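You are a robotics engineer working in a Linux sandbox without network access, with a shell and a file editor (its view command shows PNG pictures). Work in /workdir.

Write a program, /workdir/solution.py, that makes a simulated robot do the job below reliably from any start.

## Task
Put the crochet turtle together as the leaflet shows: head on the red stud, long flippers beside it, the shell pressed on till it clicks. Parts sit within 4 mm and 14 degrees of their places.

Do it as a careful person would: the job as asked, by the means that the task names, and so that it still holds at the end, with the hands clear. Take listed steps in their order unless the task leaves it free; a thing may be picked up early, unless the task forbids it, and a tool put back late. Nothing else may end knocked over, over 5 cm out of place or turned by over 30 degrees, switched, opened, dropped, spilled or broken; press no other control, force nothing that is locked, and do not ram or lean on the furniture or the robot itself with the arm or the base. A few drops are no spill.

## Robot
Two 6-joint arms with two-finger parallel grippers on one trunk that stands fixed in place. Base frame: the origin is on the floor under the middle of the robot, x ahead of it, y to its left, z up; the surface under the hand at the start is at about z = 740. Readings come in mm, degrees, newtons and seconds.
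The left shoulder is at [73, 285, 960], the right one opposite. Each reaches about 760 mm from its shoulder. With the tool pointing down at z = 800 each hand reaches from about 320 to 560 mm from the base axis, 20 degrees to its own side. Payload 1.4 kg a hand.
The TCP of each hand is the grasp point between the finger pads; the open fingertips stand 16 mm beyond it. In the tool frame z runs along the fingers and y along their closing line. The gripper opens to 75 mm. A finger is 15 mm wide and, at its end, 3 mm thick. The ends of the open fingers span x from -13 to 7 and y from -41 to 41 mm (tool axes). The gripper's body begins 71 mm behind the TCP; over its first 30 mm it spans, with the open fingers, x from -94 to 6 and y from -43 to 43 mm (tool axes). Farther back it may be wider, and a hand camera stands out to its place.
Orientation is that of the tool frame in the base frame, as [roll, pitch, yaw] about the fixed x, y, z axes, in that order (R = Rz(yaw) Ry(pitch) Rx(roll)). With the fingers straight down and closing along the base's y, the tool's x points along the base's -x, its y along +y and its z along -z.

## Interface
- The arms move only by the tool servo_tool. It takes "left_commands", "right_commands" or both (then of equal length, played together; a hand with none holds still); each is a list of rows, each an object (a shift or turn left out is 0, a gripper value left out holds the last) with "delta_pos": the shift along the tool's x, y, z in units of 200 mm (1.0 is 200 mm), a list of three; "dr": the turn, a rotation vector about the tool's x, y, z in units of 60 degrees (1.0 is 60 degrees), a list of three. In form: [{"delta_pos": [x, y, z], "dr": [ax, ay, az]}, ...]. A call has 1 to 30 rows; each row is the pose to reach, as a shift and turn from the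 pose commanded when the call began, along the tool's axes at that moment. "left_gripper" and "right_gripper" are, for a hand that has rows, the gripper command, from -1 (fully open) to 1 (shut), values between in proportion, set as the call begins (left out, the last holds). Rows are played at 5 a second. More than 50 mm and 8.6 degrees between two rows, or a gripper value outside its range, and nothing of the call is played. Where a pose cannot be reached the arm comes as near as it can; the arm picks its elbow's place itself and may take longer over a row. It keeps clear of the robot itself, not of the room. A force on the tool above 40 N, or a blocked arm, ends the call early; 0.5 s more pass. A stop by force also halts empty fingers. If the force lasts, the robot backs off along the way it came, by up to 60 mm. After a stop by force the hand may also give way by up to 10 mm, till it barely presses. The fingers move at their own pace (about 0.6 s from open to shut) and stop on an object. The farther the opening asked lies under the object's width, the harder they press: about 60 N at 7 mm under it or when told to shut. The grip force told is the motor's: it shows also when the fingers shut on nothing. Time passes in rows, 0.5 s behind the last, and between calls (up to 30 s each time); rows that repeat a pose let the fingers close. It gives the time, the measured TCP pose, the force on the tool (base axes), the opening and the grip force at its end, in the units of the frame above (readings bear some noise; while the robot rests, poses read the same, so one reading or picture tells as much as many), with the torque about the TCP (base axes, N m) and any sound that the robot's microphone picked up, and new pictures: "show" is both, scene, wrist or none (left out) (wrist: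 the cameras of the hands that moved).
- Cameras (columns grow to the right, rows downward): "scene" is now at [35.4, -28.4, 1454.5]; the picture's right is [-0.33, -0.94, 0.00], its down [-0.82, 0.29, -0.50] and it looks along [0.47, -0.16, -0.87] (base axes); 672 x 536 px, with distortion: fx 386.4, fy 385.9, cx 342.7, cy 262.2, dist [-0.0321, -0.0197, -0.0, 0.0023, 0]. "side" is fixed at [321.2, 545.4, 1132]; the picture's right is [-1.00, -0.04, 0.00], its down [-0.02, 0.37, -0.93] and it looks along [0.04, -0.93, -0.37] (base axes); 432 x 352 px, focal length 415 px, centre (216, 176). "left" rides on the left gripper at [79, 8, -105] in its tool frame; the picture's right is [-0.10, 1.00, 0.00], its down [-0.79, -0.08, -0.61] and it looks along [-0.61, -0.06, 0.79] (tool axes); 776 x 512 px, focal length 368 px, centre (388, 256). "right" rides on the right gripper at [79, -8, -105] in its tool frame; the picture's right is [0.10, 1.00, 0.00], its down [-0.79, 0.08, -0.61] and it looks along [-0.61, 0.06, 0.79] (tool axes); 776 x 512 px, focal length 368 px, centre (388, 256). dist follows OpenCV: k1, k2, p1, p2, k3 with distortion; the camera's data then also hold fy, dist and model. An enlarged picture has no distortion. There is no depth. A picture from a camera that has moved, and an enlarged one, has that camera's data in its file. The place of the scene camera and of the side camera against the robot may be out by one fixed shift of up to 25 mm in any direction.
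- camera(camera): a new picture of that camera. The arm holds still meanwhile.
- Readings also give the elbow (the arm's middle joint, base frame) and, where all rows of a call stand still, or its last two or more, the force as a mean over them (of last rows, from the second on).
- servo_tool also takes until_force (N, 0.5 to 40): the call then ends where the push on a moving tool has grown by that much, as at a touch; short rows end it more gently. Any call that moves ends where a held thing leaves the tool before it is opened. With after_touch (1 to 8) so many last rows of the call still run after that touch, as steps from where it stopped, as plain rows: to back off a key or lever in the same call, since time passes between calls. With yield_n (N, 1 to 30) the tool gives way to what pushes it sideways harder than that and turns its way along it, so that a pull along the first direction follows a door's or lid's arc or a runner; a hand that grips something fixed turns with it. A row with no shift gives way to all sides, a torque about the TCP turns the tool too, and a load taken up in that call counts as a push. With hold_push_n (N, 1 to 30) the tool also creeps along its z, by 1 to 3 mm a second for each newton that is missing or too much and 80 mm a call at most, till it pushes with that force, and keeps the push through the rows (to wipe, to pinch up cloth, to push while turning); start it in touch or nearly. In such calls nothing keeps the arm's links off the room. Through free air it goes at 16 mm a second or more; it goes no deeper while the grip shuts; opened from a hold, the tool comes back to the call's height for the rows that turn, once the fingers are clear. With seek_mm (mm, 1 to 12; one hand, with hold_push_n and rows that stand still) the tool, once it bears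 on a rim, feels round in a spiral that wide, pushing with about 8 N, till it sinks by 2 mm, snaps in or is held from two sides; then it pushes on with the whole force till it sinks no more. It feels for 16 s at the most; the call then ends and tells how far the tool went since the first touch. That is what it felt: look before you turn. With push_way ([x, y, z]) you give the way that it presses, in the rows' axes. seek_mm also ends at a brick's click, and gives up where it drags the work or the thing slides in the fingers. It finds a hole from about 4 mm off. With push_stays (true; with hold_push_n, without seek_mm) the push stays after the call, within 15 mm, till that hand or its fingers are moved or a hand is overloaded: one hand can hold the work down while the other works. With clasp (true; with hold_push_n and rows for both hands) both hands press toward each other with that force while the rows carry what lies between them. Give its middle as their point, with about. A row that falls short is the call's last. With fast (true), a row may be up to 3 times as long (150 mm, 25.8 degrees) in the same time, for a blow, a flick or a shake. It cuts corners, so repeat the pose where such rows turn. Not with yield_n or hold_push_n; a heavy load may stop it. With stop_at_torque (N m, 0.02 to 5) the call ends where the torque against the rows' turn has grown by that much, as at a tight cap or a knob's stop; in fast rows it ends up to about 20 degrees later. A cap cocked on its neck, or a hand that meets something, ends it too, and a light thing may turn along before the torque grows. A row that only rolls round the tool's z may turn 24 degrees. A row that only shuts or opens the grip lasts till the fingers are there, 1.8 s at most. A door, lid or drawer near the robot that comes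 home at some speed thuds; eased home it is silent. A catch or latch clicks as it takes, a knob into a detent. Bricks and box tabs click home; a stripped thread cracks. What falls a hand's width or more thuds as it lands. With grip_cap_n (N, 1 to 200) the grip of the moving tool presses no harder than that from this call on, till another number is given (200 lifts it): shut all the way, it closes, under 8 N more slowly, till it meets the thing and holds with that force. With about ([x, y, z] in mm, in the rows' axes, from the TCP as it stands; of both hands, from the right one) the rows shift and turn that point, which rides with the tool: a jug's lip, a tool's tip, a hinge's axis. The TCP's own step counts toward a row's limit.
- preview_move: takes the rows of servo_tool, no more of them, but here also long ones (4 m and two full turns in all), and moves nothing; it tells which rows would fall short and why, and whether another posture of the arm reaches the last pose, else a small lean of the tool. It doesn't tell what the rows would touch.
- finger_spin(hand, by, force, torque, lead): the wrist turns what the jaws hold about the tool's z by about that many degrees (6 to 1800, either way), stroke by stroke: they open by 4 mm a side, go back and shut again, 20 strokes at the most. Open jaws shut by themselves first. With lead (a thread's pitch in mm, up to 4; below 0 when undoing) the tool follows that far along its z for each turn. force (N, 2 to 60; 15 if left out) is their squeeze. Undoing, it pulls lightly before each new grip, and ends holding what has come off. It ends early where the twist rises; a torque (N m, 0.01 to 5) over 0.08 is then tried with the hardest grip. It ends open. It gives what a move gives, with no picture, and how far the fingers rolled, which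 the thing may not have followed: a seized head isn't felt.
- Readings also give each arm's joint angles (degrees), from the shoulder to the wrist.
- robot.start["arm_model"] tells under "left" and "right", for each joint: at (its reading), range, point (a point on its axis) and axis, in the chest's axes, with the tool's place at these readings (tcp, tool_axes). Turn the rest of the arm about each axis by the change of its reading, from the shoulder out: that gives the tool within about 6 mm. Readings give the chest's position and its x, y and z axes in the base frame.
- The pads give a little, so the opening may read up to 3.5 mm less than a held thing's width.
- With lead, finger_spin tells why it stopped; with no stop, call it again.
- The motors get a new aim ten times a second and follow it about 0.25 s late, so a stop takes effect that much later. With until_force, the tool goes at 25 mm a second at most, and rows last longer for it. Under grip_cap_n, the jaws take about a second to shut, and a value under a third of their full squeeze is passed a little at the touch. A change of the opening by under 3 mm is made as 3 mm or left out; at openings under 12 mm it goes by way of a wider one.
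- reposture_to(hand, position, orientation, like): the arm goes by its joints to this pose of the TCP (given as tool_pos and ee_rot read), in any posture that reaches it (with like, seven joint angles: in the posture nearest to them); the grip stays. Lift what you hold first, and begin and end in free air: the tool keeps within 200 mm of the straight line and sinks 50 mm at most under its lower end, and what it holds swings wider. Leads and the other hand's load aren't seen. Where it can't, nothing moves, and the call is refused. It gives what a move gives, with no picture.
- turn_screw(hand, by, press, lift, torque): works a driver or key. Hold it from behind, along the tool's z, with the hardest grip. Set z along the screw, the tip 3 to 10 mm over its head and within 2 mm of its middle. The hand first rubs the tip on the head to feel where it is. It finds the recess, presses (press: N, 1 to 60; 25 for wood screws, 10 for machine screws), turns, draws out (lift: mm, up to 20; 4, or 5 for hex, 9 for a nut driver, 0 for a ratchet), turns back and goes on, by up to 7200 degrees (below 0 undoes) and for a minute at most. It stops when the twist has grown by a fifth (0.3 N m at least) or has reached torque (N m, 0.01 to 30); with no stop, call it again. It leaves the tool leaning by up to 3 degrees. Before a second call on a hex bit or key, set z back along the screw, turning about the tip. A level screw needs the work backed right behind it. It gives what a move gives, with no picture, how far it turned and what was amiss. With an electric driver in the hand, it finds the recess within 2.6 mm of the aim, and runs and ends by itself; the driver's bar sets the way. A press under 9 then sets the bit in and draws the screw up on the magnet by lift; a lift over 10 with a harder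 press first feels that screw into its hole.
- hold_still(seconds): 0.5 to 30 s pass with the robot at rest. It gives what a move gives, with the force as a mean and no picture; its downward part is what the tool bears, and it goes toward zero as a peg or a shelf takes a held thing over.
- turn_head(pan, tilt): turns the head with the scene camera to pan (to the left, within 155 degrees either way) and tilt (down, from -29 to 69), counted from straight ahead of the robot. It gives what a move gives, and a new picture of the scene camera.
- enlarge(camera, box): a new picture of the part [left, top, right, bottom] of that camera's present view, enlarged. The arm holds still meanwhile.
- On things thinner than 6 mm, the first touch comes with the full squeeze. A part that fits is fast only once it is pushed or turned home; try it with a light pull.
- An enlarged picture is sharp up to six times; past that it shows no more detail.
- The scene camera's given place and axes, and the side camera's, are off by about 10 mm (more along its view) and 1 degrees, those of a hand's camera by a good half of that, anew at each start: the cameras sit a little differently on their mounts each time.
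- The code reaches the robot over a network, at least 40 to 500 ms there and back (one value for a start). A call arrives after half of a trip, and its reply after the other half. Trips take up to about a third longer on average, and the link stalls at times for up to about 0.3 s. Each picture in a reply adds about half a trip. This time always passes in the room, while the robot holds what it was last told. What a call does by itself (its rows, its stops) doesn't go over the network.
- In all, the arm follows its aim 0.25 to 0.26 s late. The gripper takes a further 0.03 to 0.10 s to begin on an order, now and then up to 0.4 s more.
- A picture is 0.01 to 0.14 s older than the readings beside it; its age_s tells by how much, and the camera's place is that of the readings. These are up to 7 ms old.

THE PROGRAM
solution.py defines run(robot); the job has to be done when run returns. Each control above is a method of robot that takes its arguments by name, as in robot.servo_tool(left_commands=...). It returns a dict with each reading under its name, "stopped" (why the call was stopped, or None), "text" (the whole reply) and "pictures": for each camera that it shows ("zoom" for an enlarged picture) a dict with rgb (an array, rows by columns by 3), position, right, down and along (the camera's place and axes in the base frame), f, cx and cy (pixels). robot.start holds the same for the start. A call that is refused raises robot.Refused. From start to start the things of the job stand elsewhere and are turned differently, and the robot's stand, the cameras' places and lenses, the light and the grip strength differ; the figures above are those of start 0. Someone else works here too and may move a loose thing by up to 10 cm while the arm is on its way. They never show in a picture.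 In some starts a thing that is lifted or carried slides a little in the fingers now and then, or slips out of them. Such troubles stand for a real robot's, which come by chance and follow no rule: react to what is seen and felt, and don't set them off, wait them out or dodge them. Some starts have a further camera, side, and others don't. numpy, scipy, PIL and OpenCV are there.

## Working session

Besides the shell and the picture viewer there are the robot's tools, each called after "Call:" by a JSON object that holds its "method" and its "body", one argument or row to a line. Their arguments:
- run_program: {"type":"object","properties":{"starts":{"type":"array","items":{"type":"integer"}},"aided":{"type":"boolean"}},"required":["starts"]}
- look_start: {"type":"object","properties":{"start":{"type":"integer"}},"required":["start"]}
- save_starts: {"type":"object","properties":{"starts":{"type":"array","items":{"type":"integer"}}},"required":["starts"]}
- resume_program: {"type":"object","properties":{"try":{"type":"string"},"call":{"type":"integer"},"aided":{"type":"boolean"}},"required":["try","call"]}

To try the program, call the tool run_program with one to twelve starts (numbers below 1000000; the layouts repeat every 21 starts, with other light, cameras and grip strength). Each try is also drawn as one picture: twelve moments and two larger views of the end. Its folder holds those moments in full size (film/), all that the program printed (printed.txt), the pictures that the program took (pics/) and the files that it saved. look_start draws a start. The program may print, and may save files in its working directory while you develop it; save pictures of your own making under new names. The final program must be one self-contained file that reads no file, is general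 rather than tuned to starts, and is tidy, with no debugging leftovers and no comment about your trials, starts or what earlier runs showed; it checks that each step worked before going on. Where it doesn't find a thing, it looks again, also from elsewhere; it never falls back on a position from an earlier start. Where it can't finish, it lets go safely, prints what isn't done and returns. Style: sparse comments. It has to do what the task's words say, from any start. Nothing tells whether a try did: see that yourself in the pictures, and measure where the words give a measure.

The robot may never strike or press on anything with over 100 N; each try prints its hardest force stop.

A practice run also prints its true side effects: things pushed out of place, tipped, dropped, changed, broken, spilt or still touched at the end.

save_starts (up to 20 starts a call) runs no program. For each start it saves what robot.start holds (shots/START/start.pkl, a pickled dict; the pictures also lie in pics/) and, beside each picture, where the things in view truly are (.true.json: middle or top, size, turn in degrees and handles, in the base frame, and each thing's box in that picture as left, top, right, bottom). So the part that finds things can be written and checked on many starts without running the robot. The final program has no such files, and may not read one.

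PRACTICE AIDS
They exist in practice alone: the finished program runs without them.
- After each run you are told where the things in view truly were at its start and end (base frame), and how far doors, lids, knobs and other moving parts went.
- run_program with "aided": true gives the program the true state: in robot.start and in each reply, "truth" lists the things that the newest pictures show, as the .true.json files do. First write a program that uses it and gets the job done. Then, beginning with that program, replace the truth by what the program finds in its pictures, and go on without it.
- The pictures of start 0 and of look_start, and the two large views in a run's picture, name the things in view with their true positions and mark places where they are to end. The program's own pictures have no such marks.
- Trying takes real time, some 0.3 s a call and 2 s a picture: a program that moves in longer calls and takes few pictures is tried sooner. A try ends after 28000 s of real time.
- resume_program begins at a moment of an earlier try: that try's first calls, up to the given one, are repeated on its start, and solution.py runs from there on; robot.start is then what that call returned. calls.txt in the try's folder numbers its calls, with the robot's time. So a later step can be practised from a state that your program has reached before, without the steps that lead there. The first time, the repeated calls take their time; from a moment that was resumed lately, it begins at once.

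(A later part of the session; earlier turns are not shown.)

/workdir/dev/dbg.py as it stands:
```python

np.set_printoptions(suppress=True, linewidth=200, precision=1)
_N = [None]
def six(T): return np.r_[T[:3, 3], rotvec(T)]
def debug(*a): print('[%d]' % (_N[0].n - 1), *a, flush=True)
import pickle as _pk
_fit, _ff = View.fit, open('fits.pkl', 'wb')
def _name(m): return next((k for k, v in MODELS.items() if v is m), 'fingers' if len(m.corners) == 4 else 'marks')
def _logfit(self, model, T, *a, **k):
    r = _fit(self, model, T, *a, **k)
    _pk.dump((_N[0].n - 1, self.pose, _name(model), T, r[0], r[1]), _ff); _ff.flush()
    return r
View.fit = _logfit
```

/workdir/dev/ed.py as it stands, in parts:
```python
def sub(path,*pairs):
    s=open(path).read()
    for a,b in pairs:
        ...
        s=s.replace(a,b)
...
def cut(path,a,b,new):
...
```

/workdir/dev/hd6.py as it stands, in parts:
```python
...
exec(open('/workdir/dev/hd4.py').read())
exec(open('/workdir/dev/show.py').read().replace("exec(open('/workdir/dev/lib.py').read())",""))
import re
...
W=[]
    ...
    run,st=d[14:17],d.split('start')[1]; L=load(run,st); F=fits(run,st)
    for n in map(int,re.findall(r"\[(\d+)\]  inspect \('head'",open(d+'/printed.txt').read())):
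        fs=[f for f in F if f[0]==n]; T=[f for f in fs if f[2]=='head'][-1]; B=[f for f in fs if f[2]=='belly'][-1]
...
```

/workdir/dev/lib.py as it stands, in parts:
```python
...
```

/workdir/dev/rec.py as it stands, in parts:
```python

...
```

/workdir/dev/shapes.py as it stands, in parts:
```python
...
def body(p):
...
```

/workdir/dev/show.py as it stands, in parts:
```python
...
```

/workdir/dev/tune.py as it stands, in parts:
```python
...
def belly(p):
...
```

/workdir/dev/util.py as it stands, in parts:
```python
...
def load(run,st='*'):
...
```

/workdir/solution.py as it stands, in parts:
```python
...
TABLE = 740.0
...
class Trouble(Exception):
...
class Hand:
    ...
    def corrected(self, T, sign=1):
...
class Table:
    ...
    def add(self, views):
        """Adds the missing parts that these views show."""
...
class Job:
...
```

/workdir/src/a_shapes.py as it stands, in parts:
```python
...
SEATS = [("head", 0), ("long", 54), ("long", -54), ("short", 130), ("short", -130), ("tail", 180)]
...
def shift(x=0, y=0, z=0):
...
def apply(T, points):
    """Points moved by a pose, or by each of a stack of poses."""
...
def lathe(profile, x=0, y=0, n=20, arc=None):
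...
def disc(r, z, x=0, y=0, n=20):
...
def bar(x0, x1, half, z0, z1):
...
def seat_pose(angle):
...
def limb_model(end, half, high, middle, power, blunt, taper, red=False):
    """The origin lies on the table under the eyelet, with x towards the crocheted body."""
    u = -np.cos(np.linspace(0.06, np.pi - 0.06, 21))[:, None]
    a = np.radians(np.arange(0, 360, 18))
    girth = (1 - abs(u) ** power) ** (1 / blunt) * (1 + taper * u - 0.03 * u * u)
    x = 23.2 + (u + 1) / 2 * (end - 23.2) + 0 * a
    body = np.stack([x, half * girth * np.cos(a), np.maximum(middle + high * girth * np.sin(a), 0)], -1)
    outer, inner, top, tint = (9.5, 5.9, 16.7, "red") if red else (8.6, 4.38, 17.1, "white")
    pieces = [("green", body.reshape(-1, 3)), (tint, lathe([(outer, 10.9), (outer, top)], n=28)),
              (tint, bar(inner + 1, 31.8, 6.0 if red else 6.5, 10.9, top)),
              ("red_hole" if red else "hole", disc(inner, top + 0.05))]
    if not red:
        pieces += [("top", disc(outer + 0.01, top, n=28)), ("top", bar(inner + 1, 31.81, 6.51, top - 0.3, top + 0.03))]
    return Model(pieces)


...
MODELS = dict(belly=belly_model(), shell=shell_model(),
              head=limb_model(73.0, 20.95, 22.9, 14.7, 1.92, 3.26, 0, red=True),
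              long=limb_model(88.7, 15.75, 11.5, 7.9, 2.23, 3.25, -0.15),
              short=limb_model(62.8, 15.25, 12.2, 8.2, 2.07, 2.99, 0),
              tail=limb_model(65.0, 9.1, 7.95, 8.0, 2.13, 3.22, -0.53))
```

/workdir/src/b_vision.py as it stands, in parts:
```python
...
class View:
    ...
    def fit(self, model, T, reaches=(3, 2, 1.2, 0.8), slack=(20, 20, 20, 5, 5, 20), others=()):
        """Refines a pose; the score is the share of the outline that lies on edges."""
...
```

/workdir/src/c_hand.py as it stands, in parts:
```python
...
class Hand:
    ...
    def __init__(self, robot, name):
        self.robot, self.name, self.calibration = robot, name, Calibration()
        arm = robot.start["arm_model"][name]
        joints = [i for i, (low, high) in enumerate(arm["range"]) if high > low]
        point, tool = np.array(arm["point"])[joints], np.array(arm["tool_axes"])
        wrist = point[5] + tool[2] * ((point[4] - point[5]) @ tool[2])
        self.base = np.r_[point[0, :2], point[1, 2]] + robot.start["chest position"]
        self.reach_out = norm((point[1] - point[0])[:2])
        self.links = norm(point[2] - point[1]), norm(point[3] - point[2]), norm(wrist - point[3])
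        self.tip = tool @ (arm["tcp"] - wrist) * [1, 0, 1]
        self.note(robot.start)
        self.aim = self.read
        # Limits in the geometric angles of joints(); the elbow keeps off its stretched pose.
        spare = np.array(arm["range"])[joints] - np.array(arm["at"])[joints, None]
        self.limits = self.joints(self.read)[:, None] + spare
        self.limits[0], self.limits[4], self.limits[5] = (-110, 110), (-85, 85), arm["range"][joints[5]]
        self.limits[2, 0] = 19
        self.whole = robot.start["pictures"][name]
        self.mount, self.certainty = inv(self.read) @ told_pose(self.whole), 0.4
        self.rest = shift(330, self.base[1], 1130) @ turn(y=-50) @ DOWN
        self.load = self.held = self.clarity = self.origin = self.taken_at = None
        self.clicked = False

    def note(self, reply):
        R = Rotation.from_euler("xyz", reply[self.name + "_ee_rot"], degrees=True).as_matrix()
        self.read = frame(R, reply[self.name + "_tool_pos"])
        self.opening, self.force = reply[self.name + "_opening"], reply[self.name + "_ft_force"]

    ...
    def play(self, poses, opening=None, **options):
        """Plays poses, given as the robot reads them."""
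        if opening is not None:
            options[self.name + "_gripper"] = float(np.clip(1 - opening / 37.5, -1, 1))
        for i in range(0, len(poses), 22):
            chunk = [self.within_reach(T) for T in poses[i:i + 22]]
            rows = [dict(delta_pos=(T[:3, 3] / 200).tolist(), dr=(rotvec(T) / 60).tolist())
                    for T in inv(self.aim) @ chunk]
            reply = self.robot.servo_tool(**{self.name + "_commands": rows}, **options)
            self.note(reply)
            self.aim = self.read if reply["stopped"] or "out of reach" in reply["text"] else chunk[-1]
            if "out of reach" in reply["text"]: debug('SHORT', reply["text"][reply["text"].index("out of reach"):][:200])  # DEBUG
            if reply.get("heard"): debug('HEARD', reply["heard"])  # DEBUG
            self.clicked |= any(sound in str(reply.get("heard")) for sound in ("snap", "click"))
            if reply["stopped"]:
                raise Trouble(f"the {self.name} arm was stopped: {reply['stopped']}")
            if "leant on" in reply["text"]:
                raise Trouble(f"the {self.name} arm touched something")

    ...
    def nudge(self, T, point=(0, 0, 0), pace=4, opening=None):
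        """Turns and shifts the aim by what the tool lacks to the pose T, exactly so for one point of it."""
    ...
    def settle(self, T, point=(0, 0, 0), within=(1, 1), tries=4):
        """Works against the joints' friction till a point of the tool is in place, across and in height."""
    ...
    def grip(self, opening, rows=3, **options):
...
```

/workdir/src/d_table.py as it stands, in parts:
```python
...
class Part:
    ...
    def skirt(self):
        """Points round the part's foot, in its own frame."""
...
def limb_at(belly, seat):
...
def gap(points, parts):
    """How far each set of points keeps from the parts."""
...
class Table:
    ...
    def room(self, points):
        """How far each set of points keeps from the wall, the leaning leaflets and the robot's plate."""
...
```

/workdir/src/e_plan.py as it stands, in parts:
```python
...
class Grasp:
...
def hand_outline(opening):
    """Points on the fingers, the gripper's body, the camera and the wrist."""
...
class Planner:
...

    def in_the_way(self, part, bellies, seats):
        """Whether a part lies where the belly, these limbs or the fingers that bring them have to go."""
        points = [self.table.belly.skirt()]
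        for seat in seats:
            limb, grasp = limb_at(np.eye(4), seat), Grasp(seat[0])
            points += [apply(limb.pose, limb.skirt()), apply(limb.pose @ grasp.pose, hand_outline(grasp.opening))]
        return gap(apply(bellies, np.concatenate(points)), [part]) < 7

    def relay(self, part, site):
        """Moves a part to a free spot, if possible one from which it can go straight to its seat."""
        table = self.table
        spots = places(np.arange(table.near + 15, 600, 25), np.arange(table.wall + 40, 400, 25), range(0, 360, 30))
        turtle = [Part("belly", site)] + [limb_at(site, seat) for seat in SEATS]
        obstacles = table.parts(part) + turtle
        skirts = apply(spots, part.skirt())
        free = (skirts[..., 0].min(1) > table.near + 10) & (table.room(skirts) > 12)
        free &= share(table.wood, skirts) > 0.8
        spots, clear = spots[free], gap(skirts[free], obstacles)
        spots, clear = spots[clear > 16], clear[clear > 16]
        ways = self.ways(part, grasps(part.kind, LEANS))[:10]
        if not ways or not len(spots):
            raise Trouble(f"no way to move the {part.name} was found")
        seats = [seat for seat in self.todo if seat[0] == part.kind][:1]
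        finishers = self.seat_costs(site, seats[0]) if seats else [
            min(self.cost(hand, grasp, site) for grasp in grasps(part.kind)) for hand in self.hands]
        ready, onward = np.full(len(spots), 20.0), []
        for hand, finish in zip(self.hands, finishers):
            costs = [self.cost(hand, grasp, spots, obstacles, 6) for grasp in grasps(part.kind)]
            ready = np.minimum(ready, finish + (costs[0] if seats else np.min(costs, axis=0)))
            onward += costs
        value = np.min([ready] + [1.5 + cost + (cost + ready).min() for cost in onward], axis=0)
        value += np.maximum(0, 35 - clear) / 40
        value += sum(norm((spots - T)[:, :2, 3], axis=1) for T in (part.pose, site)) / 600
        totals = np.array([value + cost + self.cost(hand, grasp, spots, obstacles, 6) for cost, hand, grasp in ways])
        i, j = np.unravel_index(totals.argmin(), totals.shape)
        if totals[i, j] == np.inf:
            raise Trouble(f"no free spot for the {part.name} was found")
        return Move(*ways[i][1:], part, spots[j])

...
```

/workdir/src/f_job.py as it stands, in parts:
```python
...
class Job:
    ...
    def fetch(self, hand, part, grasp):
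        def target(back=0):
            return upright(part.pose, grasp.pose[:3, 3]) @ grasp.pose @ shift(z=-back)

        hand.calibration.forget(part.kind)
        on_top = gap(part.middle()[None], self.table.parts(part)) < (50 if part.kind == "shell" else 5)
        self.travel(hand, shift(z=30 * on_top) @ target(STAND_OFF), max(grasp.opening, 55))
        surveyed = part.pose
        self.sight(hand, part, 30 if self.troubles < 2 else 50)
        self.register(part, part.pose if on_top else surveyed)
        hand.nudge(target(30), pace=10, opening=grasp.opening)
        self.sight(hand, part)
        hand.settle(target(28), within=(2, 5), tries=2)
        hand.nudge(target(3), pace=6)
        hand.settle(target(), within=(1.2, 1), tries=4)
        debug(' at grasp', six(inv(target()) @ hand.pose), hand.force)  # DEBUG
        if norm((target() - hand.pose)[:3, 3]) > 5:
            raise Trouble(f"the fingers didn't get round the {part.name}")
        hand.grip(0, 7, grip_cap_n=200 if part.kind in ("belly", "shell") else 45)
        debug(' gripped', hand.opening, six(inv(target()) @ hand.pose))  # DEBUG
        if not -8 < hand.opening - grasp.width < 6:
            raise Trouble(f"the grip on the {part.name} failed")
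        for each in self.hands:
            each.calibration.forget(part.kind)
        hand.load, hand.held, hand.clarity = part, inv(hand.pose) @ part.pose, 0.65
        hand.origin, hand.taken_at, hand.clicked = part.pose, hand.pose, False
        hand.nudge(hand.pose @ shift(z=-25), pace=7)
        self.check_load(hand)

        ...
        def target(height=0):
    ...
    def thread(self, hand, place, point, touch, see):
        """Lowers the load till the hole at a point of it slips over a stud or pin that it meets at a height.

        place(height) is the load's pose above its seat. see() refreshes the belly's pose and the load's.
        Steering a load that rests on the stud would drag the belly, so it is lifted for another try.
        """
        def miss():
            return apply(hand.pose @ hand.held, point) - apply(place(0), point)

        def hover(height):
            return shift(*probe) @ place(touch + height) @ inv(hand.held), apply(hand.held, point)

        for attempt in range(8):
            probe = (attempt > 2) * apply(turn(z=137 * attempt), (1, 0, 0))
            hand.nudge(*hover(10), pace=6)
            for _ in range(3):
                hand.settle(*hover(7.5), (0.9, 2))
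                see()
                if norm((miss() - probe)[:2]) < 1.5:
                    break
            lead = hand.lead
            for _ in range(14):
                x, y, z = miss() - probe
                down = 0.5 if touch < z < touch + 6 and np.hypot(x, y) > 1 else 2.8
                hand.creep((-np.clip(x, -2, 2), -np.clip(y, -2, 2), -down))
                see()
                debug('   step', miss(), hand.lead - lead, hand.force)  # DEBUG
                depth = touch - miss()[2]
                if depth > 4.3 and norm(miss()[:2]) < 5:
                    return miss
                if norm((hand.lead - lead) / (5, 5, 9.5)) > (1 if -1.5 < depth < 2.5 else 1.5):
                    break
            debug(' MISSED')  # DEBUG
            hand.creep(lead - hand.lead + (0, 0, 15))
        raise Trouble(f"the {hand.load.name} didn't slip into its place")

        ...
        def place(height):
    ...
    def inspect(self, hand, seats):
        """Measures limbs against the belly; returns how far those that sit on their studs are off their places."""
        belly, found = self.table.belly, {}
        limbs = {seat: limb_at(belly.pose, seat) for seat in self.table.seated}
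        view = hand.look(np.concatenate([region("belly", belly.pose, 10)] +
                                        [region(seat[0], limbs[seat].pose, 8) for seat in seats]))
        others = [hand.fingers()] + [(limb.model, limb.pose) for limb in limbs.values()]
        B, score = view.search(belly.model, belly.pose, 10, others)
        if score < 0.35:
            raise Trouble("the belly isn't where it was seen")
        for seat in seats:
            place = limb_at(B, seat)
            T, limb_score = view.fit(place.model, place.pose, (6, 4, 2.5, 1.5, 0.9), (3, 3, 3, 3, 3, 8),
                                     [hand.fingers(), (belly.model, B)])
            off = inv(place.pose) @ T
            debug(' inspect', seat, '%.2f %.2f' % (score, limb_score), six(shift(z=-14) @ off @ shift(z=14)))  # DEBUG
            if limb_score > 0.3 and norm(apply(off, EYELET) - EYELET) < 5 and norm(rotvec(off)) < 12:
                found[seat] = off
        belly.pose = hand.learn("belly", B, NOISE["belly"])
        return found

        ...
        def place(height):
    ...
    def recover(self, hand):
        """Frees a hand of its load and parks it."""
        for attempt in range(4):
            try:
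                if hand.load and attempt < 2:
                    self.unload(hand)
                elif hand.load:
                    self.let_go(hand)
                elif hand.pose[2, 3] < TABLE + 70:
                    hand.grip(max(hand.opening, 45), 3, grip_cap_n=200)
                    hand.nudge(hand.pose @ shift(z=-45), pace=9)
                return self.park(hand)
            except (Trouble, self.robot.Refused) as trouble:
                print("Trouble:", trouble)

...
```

```bash
cd /workdir; cp -r src dev/src_v4; cat dev/ed.py; python - <<'E'
import re
p='src/a_shapes.py'; s=open(p).read()
s=s.replace('''    outer, inner, top, tint = (9.5, 5.9, 16.7, "red") if red else (8.6, 4.38, 17.1, "white")
    pieces = [("green", body.reshape(-1, 3)), (tint, lathe([(outer, 10.9), (outer, top)], n=28)),
              (tint, bar(inner + 1, 31.8, 6.0 if red else 6.5, 10.9, top)),
              ("red_hole" if red else "hole", disc(inner, top + 0.05))]
''','''    outer, inner, tab, tint = (9.6, 5.7, 6.25, "red") if red else (8.6, 4.38, 6.5, "white")
    low, top = 10.9, 17.1
    pieces = [("green", body.reshape(-1, 3)), (tint, lathe([(outer, low), (outer, top)], n=28)),
              (tint, bar(inner + 1, 31.8, tab, low, top)), ("red_hole" if red else "hole", disc(inner, top + 0.05))]
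''')
s=s.replace("limb_model(73.0, 20.95, 22.9, 14.7, 1.92, 3.26, 0, red=True)","limb_model(73.6, 21.25, 24.0, 13.5, 1.85, 3.26, 0, red=True)")
open(p,'w').write(s)
E
sed -e '/^base=/,$d' dev/hd6.py > dev/hd7.py; cat >> dev/hd7.py <<'E'
S=[];N=[]
for d,v,fg,B in W:
    pl=B@seat_pose(0); T,s=v.fit(MODELS['head'],pl,(6,4,2.5,1.5,.9),(3,3,3,3,3,8),[fg,(MODELS['belly'],B)]); S.append((round(s,2),d['tag'],six(shift(z=-14)@inv(pl)@T@shift(z=14)).round(1)))
for s in sorted(S,key=lambda s:s[0])[:10]: print(s)
for d,v,fg,B in W[::2]:
    for kind,a in SEATS[1:]+[('head',54),('head',180)]:
        pl=B@seat_pose(a); T,s=v.fit(MODELS[kind],pl,(6,4,2.5,1.5,.9),(3,3,3,3,3,8),[fg,(MODELS['belly'],B)]); 
        if d['tag'][2]<200: N.append(round(s,2))
print(sorted(N)[-20:],len(N))
E
export OMP_NUM_THREADS=1 OPENBLAS_NUM_THREADS=1; time python dev/hd7.py
```

```text
def sub(path,*pairs):
    s=open(path).read()
    for a,b in pairs:
        assert s.count(a)==1,(path,a,s.count(a))
        s=s.replace(a,b)
    open(path,'w').write(s)
def cut(path,a,b,new):
    s=open(path).read(); i=s.index(a); j=s.index(b,i); open(path,'w').write(s[:i]+new+s[j:])
(0.28, ('015', '47', 373), array([ 0.5,  0.3, -0.3, -0.9, -0.1,  1.7]))
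(0.32, ('015', '46', 319), array([ 0.3,  0.4, -0. ,  0.4,  0.3,  0.6]))
(0.32, ('016', '49', 397), array([ 0.6,  0.5, -0.5, -0. ,  1.2,  0.3]))
(0.33, ('015', '47', 143), array([0.7, 0.3, 0.1, 1. , 0. , 2.1]))
(0.33, ('016', '50', 383), array([ 0.3,  0.4,  0.6, -0.1, -0.3, -0.4]))
(0.34, ('017', '22', 410), array([-1.3, -0.4,  0.5, -0.8, -0.9, -2.2]))
(0.35, ('017', '28', 410), array([-0.4,  0.4,  0.1, -1.1, -0. , -2.3]))
(0.36, ('015', '48', 85), array([ 0.4, -0.3, -0.5,  0.5,  0.5, -0.7]))
(0.36, ('016', '51', 422), array([0.1, 0.3, 0.1, 0.1, 0.7, 1.1]))
(0.4, ('015', '43', 314), array([ 0.6,  0.4,  0.2, -0.9,  1.1, -1.3]))
[0.0, 0.0, 0.0, 0.0, 0.01, 0.02, 0.05] 7
real	0m22.507s
user	0m15.612s
sys	0m0.567s
```

```bash
cd /workdir; python dev/show.py 15 47 373 143
```

```text
(no output)
```

View /workdir/v/s.png

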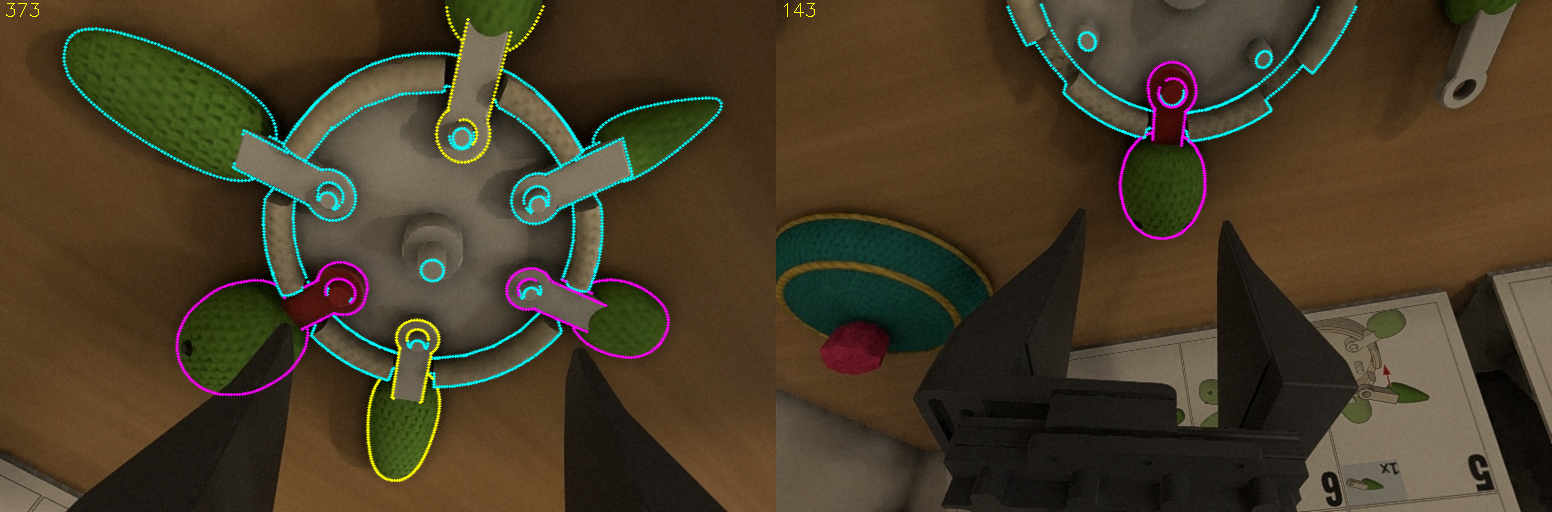

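```bash
cd /workdir; cat > dev/bl1.py <<'E'
__name__='x'
exec(open('/workdir/dev/show.py').read())
import re
R=[]
for d in sorted(glob.glob('/workdir/runs/01[4567]_start*')):
    run,st=d[14:17],d.split('start')[1]; L=load(run,st); txt=open(d+'/printed.txt').read().split('\n')
    for a,b in zip(txt,txt[1:]):
        if ' sight ' in a and ('at grasp' in b or 'Trouble' in b):
            n=int(a[1:a.index(']')])+1; h=a.split()[2]
            for k in range(n,n+3):
                if L[k][1]!='servo_tool' or h+'_commands' not in L[k][2]: break
                c=np.array(L[k][2][h+'_commands'][-1]['delta_pos'])*200
                if norm(c)>14:
                    prev=[x for x in L[:k] if x[1]=='servo_tool'][-1]
                    got=norm(np.array(L[k][3][h+'_tool_pos'])-prev[3][h+'_tool_pos'])
                    dz=L[k][3][h+'_tool_pos'][2]-prev[3][h+'_tool_pos'][2]
                    cz=(Rotation.from_euler('xyz',prev[3][h+'_ee_rot'],degrees=True).as_matrix()@c)[2]
                    R.append((round(dz-cz,1),L[k][3][h+'_ft_force'][2],run,st,k,a.split()[3])); break
print(len(R)); print(np.percentile([r[0] for r in R],[1,10,50,90,99]))
for r in sorted(R)[-8:]: print(r)
for r in sorted(R,key=lambda r:r[1])[-6:]: print(r)
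E
python dev/bl1.py
```

```text
309
[-4.5 -1.1  0.4  2.   5.4]
(np.float64(4.6), 0.9, '017', '31', 484, 'shell')
(np.float64(4.8), 0.5, '016', '49', 174, 'long')
(np.float64(4.8), 1.6, '016', '41', 352, 'tail')
(np.float64(5.1), 1.1, '015', '43', 280, 'tail')
(np.float64(5.4), 0.4, '016', '49', 151, 'long')
(np.float64(5.9), -0.7, '016', '41', 198, 'short')
(np.float64(6.4), 0.9, '016', '51', 427, 'shell')
(np.float64(9.0), 6.9, '017', '31', 407, 'tail')
(np.float64(0.3), 2.7, '014', '22', 1005, 'long')
(np.float64(0.8), 2.7, '014', '31', 292, 'long')
(np.float64(-0.2), 2.7, '016', '45', 61, 'head')
(np.float64(0.1), 2.9, '014', '31', 583, 'shell')
(np.float64(-1.6), 3.6, '015', '44', 17, 'long')
(np.float64(9.0), 6.9, '017', '31', 407, 'tail')
```

```bash
cd /workdir; grep -h Trouble runs/01[2-7]*/printed.txt | cut -c1-110 | sort | uniq -c | sort -rn | head -20; grep SLID runs/01[4-7]*/printed.txt | cut -c1-120 | head -40
```

```text
      5 Trouble: the long flipper isn't where it was seen
      4 Trouble: the long didn't slip into its place
      4 Trouble: not all the limbs sit in their places
      3 Trouble: the short flipper isn't where it was seen
      3 Trouble: the belly isn't where it was seen
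      2 Trouble: the short didn't slip into its place
      2 Trouble: no clear way for the right hand was found
      1 Trouble: the tail didn't slip into its place
      1 Trouble: the right arm was stopped: stopped in row 6 (right hand): the arm was blocked; the commanded pose is 
      1 Trouble: the right arm fell short
      1 Trouble: the long isn't where it was seen
      1 Trouble: the limbs weren't seen round the shell
      1 Trouble: the left arm was stopped: stopped in row 3 (left hand): the force on the tool passed its limit at 40 
      1 Trouble: the head isn't where it was seen
runs/015_start43/printed.txt:[262]    SLID 0.51 [-3.1  4.5 -2.5 -1.8 -5.2 -2.8] 19.2
runs/015_start43/printed.txt:[265]    SLID 0.7 [-0.7 -0.4 -0.9  2.  -4.3  1.4] 19.2
runs/015_start47/printed.txt:[160]    SLID 0.65 [ 0.1  0.1 -0.2  4.2  0.1 -0.6] 31.0
runs/017_start28/printed.txt:[169]    SLID 0.77 [-0.8  0.2  2.9  0.3  0.3  0. ] 31.0
```

```bash
cd /workdir; python - <<'E'
exec(open('dev/ed.py').read())
sub('src/f_job.py',
('''        Steering a load that rests on the stud would drag the belly, so it is lifted for another try.
        """
        def miss():
            return apply(hand.pose @ hand.held, point) - apply(place(0), point)

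        def hover(height):
            return shift(*probe) @ place(touch + height) @ inv(hand.held), apply(hand.held, point)

        for attempt in range(8):
''','''        Steering a load that rests on the stud would drag the belly, so it is lifted for another try.
        The height of such a touch tells how far the camera misjudges the load's distance.
        """
        def miss():
            return apply(hand.pose @ hand.held, point) - apply(place(0), point) - error

        def hover(height):
            return shift(*probe + error) @ place(touch + height) @ inv(hand.held), apply(hand.held, point)

        error = np.zeros(3)
        for attempt in range(8):
'''),
('''            debug(' MISSED')  # DEBUG
''','''            if (hand.lead - lead)[2] < -8.5 and -6 < depth < 1.5:
                sightline = (hand.pose @ hand.mount)[:3, 3] - apply(hand.pose @ hand.held, point)
                error -= 0.8 * depth * sightline / sightline[2]
            debug(' MISSED', error)  # DEBUG
'''),
('limb_score > 0.3 and','limb_score > 0.2 and'),
('''        hand.nudge(target(3), pace=6)
        hand.settle(target(), within=(1.2, 1), tries=4)
''','''        lead = hand.lead
        hand.nudge(target(3), pace=6)
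        if (hand.lead - lead)[2] > -7.5 or hand.force[2] < 5:
            hand.settle(target(), within=(1.2, 1))
'''),
('''                    hand.grip(max(hand.opening, 45), 3, grip_cap_n=200)
''','''                    if hand.shut:
                        hand.grip(hand.opening + 15, 3, grip_cap_n=200)
'''))
sub('src/c_hand.py',
('        self.clicked = False\n','        self.clicked = self.shut = False\n'),
('''            options[self.name + "_gripper"] = float(np.clip(1 - opening / 37.5, -1, 1))
''','''            options[self.name + "_gripper"] = float(np.clip(1 - opening / 37.5, -1, 1))
            self.shut = opening == 0
'''))
cut('src/e_plan.py','    def in_the_way','    def relay','''    def in_the_way(self, part, bellies, seats):
        """Whether a part lies so near the place of the belly or these limbs that fingers have no room."""
        bodies, fingers = [self.table.belly.skirt()], [np.zeros((1, 3))]
        for seat in seats:
            limb, grasp = limb_at(np.eye(4), seat), Grasp(seat[0])
            bodies.append(apply(limb.pose, limb.skirt()))
            fingers.append(apply(limb.pose @ grasp.pose, hand_outline(grasp.opening)))
        bodies, fingers = (gap(apply(bellies, np.concatenate(points)), [part]) for points in (bodies, fingers))
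        return (bodies < 16) | (fingers < 7)

''')
sub('src/e_plan.py',('spots[clear > 16], clear[clear > 16]','spots[clear > 25], clear[clear > 25]'),('35 - clear) / 40','42 - clear) / 40'))
E
cat dev/t_plan.py; cat build.sh
```

```text
__name__='x'
exec(open('/workdir/dev/plot.py').read())
import time,types
TB=pickle.load(open('dev/tables.pkl','rb'))
S=load(10,33)[0][3]; S=dict(S); S['pictures']={c:pic(S,c) for c in S['pictures']}
rb=types.SimpleNamespace(start=S); H=[Hand(rb,n) for n in('left','right')]
ims=[]; im=None
for st in ([int(a) for a in sys.argv[1:]] or TB):
    d=TB[st]; t=Table.__new__(Table); t.near,t.wall,t.far=d['near'],d['wall'],d['far']
    P=[Part(k,T) for k,T in d['TH']]; t.belly=[p for p in P if p.kind=='belly'][0]; t.shell=[p for p in P if p.kind=='shell'][0]
    t.loose=[p for p in P if p.kind not in('belly','shell')]; t.seated={}; line=''; t0=time.time()
    for n in range(25):
        t.wood=gap(GRID[...,None,:],t.parts())>0
        try: m=Planner(t,H,Counter()).next_move()
        except Trouble as e: line+=' !!'+str(e); break
        lean='' if not m.grasp.cost else str(m.grasp.key[2:])
        line+=' %s:%s%s%s'%(m.hand.name[0],m.part.kind[:3].upper() if m.seat else m.part.kind[:3],'r' if m.grasp.key[1]==180 and m.part in t.loose else '',lean)
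        if m.seat=='shell': break
        if m.part in t.seated.values(): t.seated={s:l for s,l in t.seated.items() if l is not m.part}; t.loose.append(m.part)
        if m.seat: t.loose.remove(m.part); t.seated[m.seat]=limb_at(t.belly.pose,m.seat)
        else:
            m.part.pose=m.goal
            if m.part is t.belly: t.seated={s:limb_at(m.goal,s) for s in t.seated}; im=plot(t.near,t.wall,t.far,t.parts()+[limb_at(m.goal,s) for s in SEATS],st); line+=str(np.r_[m.goal[:2,3],yaw_of(m.goal)].round())
    ims.append(im)
    print(st,n+1,'%.0fs'%(time.time()-t0),line,flush=True)

#!/bin/sh
cd /workdir
if [ "$1" = final ]; then cat src/[a-y]_*.py | grep -v '# DEBUG' > solution.py; else cat src/[a-y]_*.py dev/dbg.py dev/rec.py > solution.py; fi
python -m py_compile solution.py && wc -l solution.py; rm -rf __pycache__
```

```bash
cd /workdir; python - <<'E'
exec(open('dev/ed.py').read())
sub('src/e_plan.py',('''        bodies, fingers = [self.table.belly.skirt()], [np.zeros((1, 3))]
''','''        bodies, fingers = [self.table.belly.skirt()], [self.table.belly.skirt()]
'''))
E
export OMP_NUM_THREADS=1 OPENBLAS_NUM_THREADS=1; python - <<'E'
import pickle; print(list(pickle.load(open('/workdir/dev/tables.pkl','rb'))))
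E
(python dev/t_plan.py 0 1 2 3 4 5 6 7 8 9 10 > /tmp/p1.txt 2>&1 &  python dev/t_plan.py 11 12 13 14 15 16 17 18 19 20 > /tmp/p2.txt 2>&1; wait); cat /tmp/p1.txt /tmp/p2.txt
```

```text
[21, 22, 23, 24, 25, 26, 27, 28, 29, 30, 31, 32, 33, 34, 35, 36, 37, 38, 39, 40]
Traceback (most recent call last):
  File "/workdir/dev/t_plan.py", line 9, in <module>
    d=TB[st]; t=Table.__new__(Table); t.near,t.wall,t.far=d['near'],d['wall'],d['far']
      ~~^^^^
KeyError: 0
Traceback (most recent call last):
  File "/workdir/dev/t_plan.py", line 9, in <module>
    d=TB[st]; t=Table.__new__(Table); t.near,t.wall,t.far=d['near'],d['wall'],d['far']
      ~~^^^^
KeyError: 11
```

```bash
cd /workdir; export OMP_NUM_THREADS=1 OPENBLAS_NUM_THREADS=1; (python dev/t_plan.py 21 22 23 24 25 26 27 28 29 30 > /tmp/p1.txt 2>&1 &  python dev/t_plan.py 31 32 33 34 35 36 37 38 39 40 > /tmp/p2.txt 2>&1; wait); cat /tmp/p1.txt /tmp/p2.txt
```

```text
21 12 28s  r:lon r:bel[394.  40.  80.] r:hear(-15, 0) l:HEA r:LON r:lonr(-15, 0) l:LON l:SHO r:tair r:SHO l:TAI r:SHE
22 10 19s  r:shor r:bel[ 380. -120.  -32.] r:HEA r:LON r:LON r:SHO l:SHO l:tai(15, -12) r:TAI r:SHE
23 14 25s  r:shor l:bel[396.  40.  80.] r:hea r:hea(0, -23) l:hear l:HEA r:LON l:LON l:SHO l:sho r:SHO l:tai(-30, 0) l:TAI r:SHE
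24 12 24s  r:lonr r:bel[ 378. -140.  -40.] r:hear r:HEA r:LON l:lonr r:LON r:SHO l:SHO l:tair r:TAI r:SHE
25 11 25s  l:shor r:bel[404. -40. -80.] r:HEA r:LON l:lonr l:LON l:SHO r:SHO l:tair(0, -12) r:TAI r:SHE
26 12 24s  l:shor r:bel[392.  40.  80.] r:hear l:HEA r:LON l:LON l:SHO l:sho r:SHO l:tair l:TAI r:SHE
27 11 20s  l:bel[376. 160.  48.] r:hea l:HEA l:LON r:lonr l:LON r:SHO l:SHO l:TAI r:she l:SHE
28 13 31s  l:shor r:bel[380. -40.  96.] r:HEA r:LON l:lon(15, 0) l:LON l:SHO r:sho(-15, 0) r:SHO r:tair(-30, 0) r:TAI r:she(-30, 0) r:SHE
29 12 26s  r:hear r:tair r:bel(15, 0)[ 378. -160.  128.] r:HEA l:LON r:lonr(15, 0) r:LON r:SHO r:sho(-15, 0) r:SHO r:TAI r:SHE
30 13 22s  r:lonr r:bel[392.  40.  80.] r:hear l:HEA r:LON r:lonr l:LON l:SHO l:sho r:SHO r:tair l:TAI r:SHE
31 13 25s  r:bel[ 378. -100.  144.] r:hear(-15, 0) r:HEA r:sho l:lonr l:LON r:lonr r:LON r:SHO r:SHO l:tai r:TAI r:SHE
32 13 17s  r:bel[ 374. -120.  -40.] r:lon r:hea(0, -12) r:HEA r:LON r:LON l:shor r:SHO l:shor(30, 0) l:SHO l:tair r:TAI r:SHE
33 11 15s  l:bel[396. -40. -80.] r:HEA r:LON l:LON l:shor l:SHO l:shor r:SHO l:tai r:TAI r:SHE
34 10 16s  r:tai l:bel[380. -20. 104.] r:HEA r:LON l:LON l:SHO r:shor r:SHO r:TAI r:SHE
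35 10 17s  r:sho r:bel[ 370. -100.  -24.] r:hear r:HEA r:LON r:LON r:SHO l:SHO r:TAI r:SHE
36 11 21s  l:sho r:bel[380. -20. -80.] r:HEA r:LON l:LON l:SHO l:shor r:SHO l:tair(15, 0) r:TAI r:SHE
37 13 20s  l:bel[370. -60. -80.] r:hear r:HEA l:lonr r:LON r:lonr l:LON l:SHO l:sho r:SHO r:tai(0, 12) r:TAI r:SHE
38 14 40s  l:sho l:shor r:bel(15, 0)[380. -20. 104.] r:HEA r:LON l:lonr l:LON l:SHO l:shor r:SHO l:tai(-15, 0) r:TAI r:she(-15, 0) r:SHE
39 11 19s  r:tai r:bel[ 394. -160.  128.] r:HEA l:LON r:LON l:sho(-30, -12) r:SHO r:shor r:SHO r:TAI r:SHE
40 13 28s  r:lonr r:bel(-30, 0)[388. -40. -80.] r:HEA r:LON r:lonr(-30, 0) l:LON l:sho(15, 0) l:SHO r:shor r:SHO l:tair r:TAI r:SHE
```

```bash
cd /workdir; cat > dev/inject.py <<'E'

_travel, _rng, _tried = Job.travel, [None], set()
def _dropping(self, hand, goal, opening=None):
    if _rng[0] is None:
        _rng[0] = np.random.default_rng(int(abs(sum(self.robot.start['left_tool_pos']) * 10)) + 1)
    if not hand.load or hand.load.kind in _tried or self.troubles:
        return _travel(self, hand, goal, opening)
    if _rng[0].random() > (0.7 if hand.load.kind == 'shell' else 0.3):
        return _travel(self, hand, goal, opening)
    _tried.add(hand.load.kind)
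    play, part = hand.play, _rng[0].uniform(0.3, 1.1)
    def cut(poses, *a, **k):
        if norm((poses[-1] - hand.corrected(goal, -1))[:3, 3]) > 1:
            return play(poses, *a, **k)
        play(poses[:max(1, int(len(poses) * part))], *a, **k)
        debug('DROP', hand.load.kind, round(part, 2), six(hand.pose @ hand.held) - [0, 0, TABLE, 0, 0, 0])
        play([hand.aim] * 2, hand.opening + 12)
        play([hand.aim] * 3, 0)
        raise Trouble('test drop')
    hand.play = cut
    try:
        _travel(self, hand, goal, opening)
    finally:
        del hand.play
Job.travel = _dropping
E
cat > build.sh <<'E'
#!/bin/sh
cd /workdir
if [ "$1" = final ]; then cat src/[a-y]_*.py | grep -v '# DEBUG' > solution.py
elif [ "$1" = drop ]; then cat src/[a-y]_*.py dev/dbg.py dev/rec.py dev/inject.py > solution.py
else cat src/[a-y]_*.py dev/dbg.py dev/rec.py > solution.py; fi
python -m py_compile solution.py && wc -l solution.py; rm -rf __pycache__
E
./build.sh drop
```

```text
1452 solution.py
```

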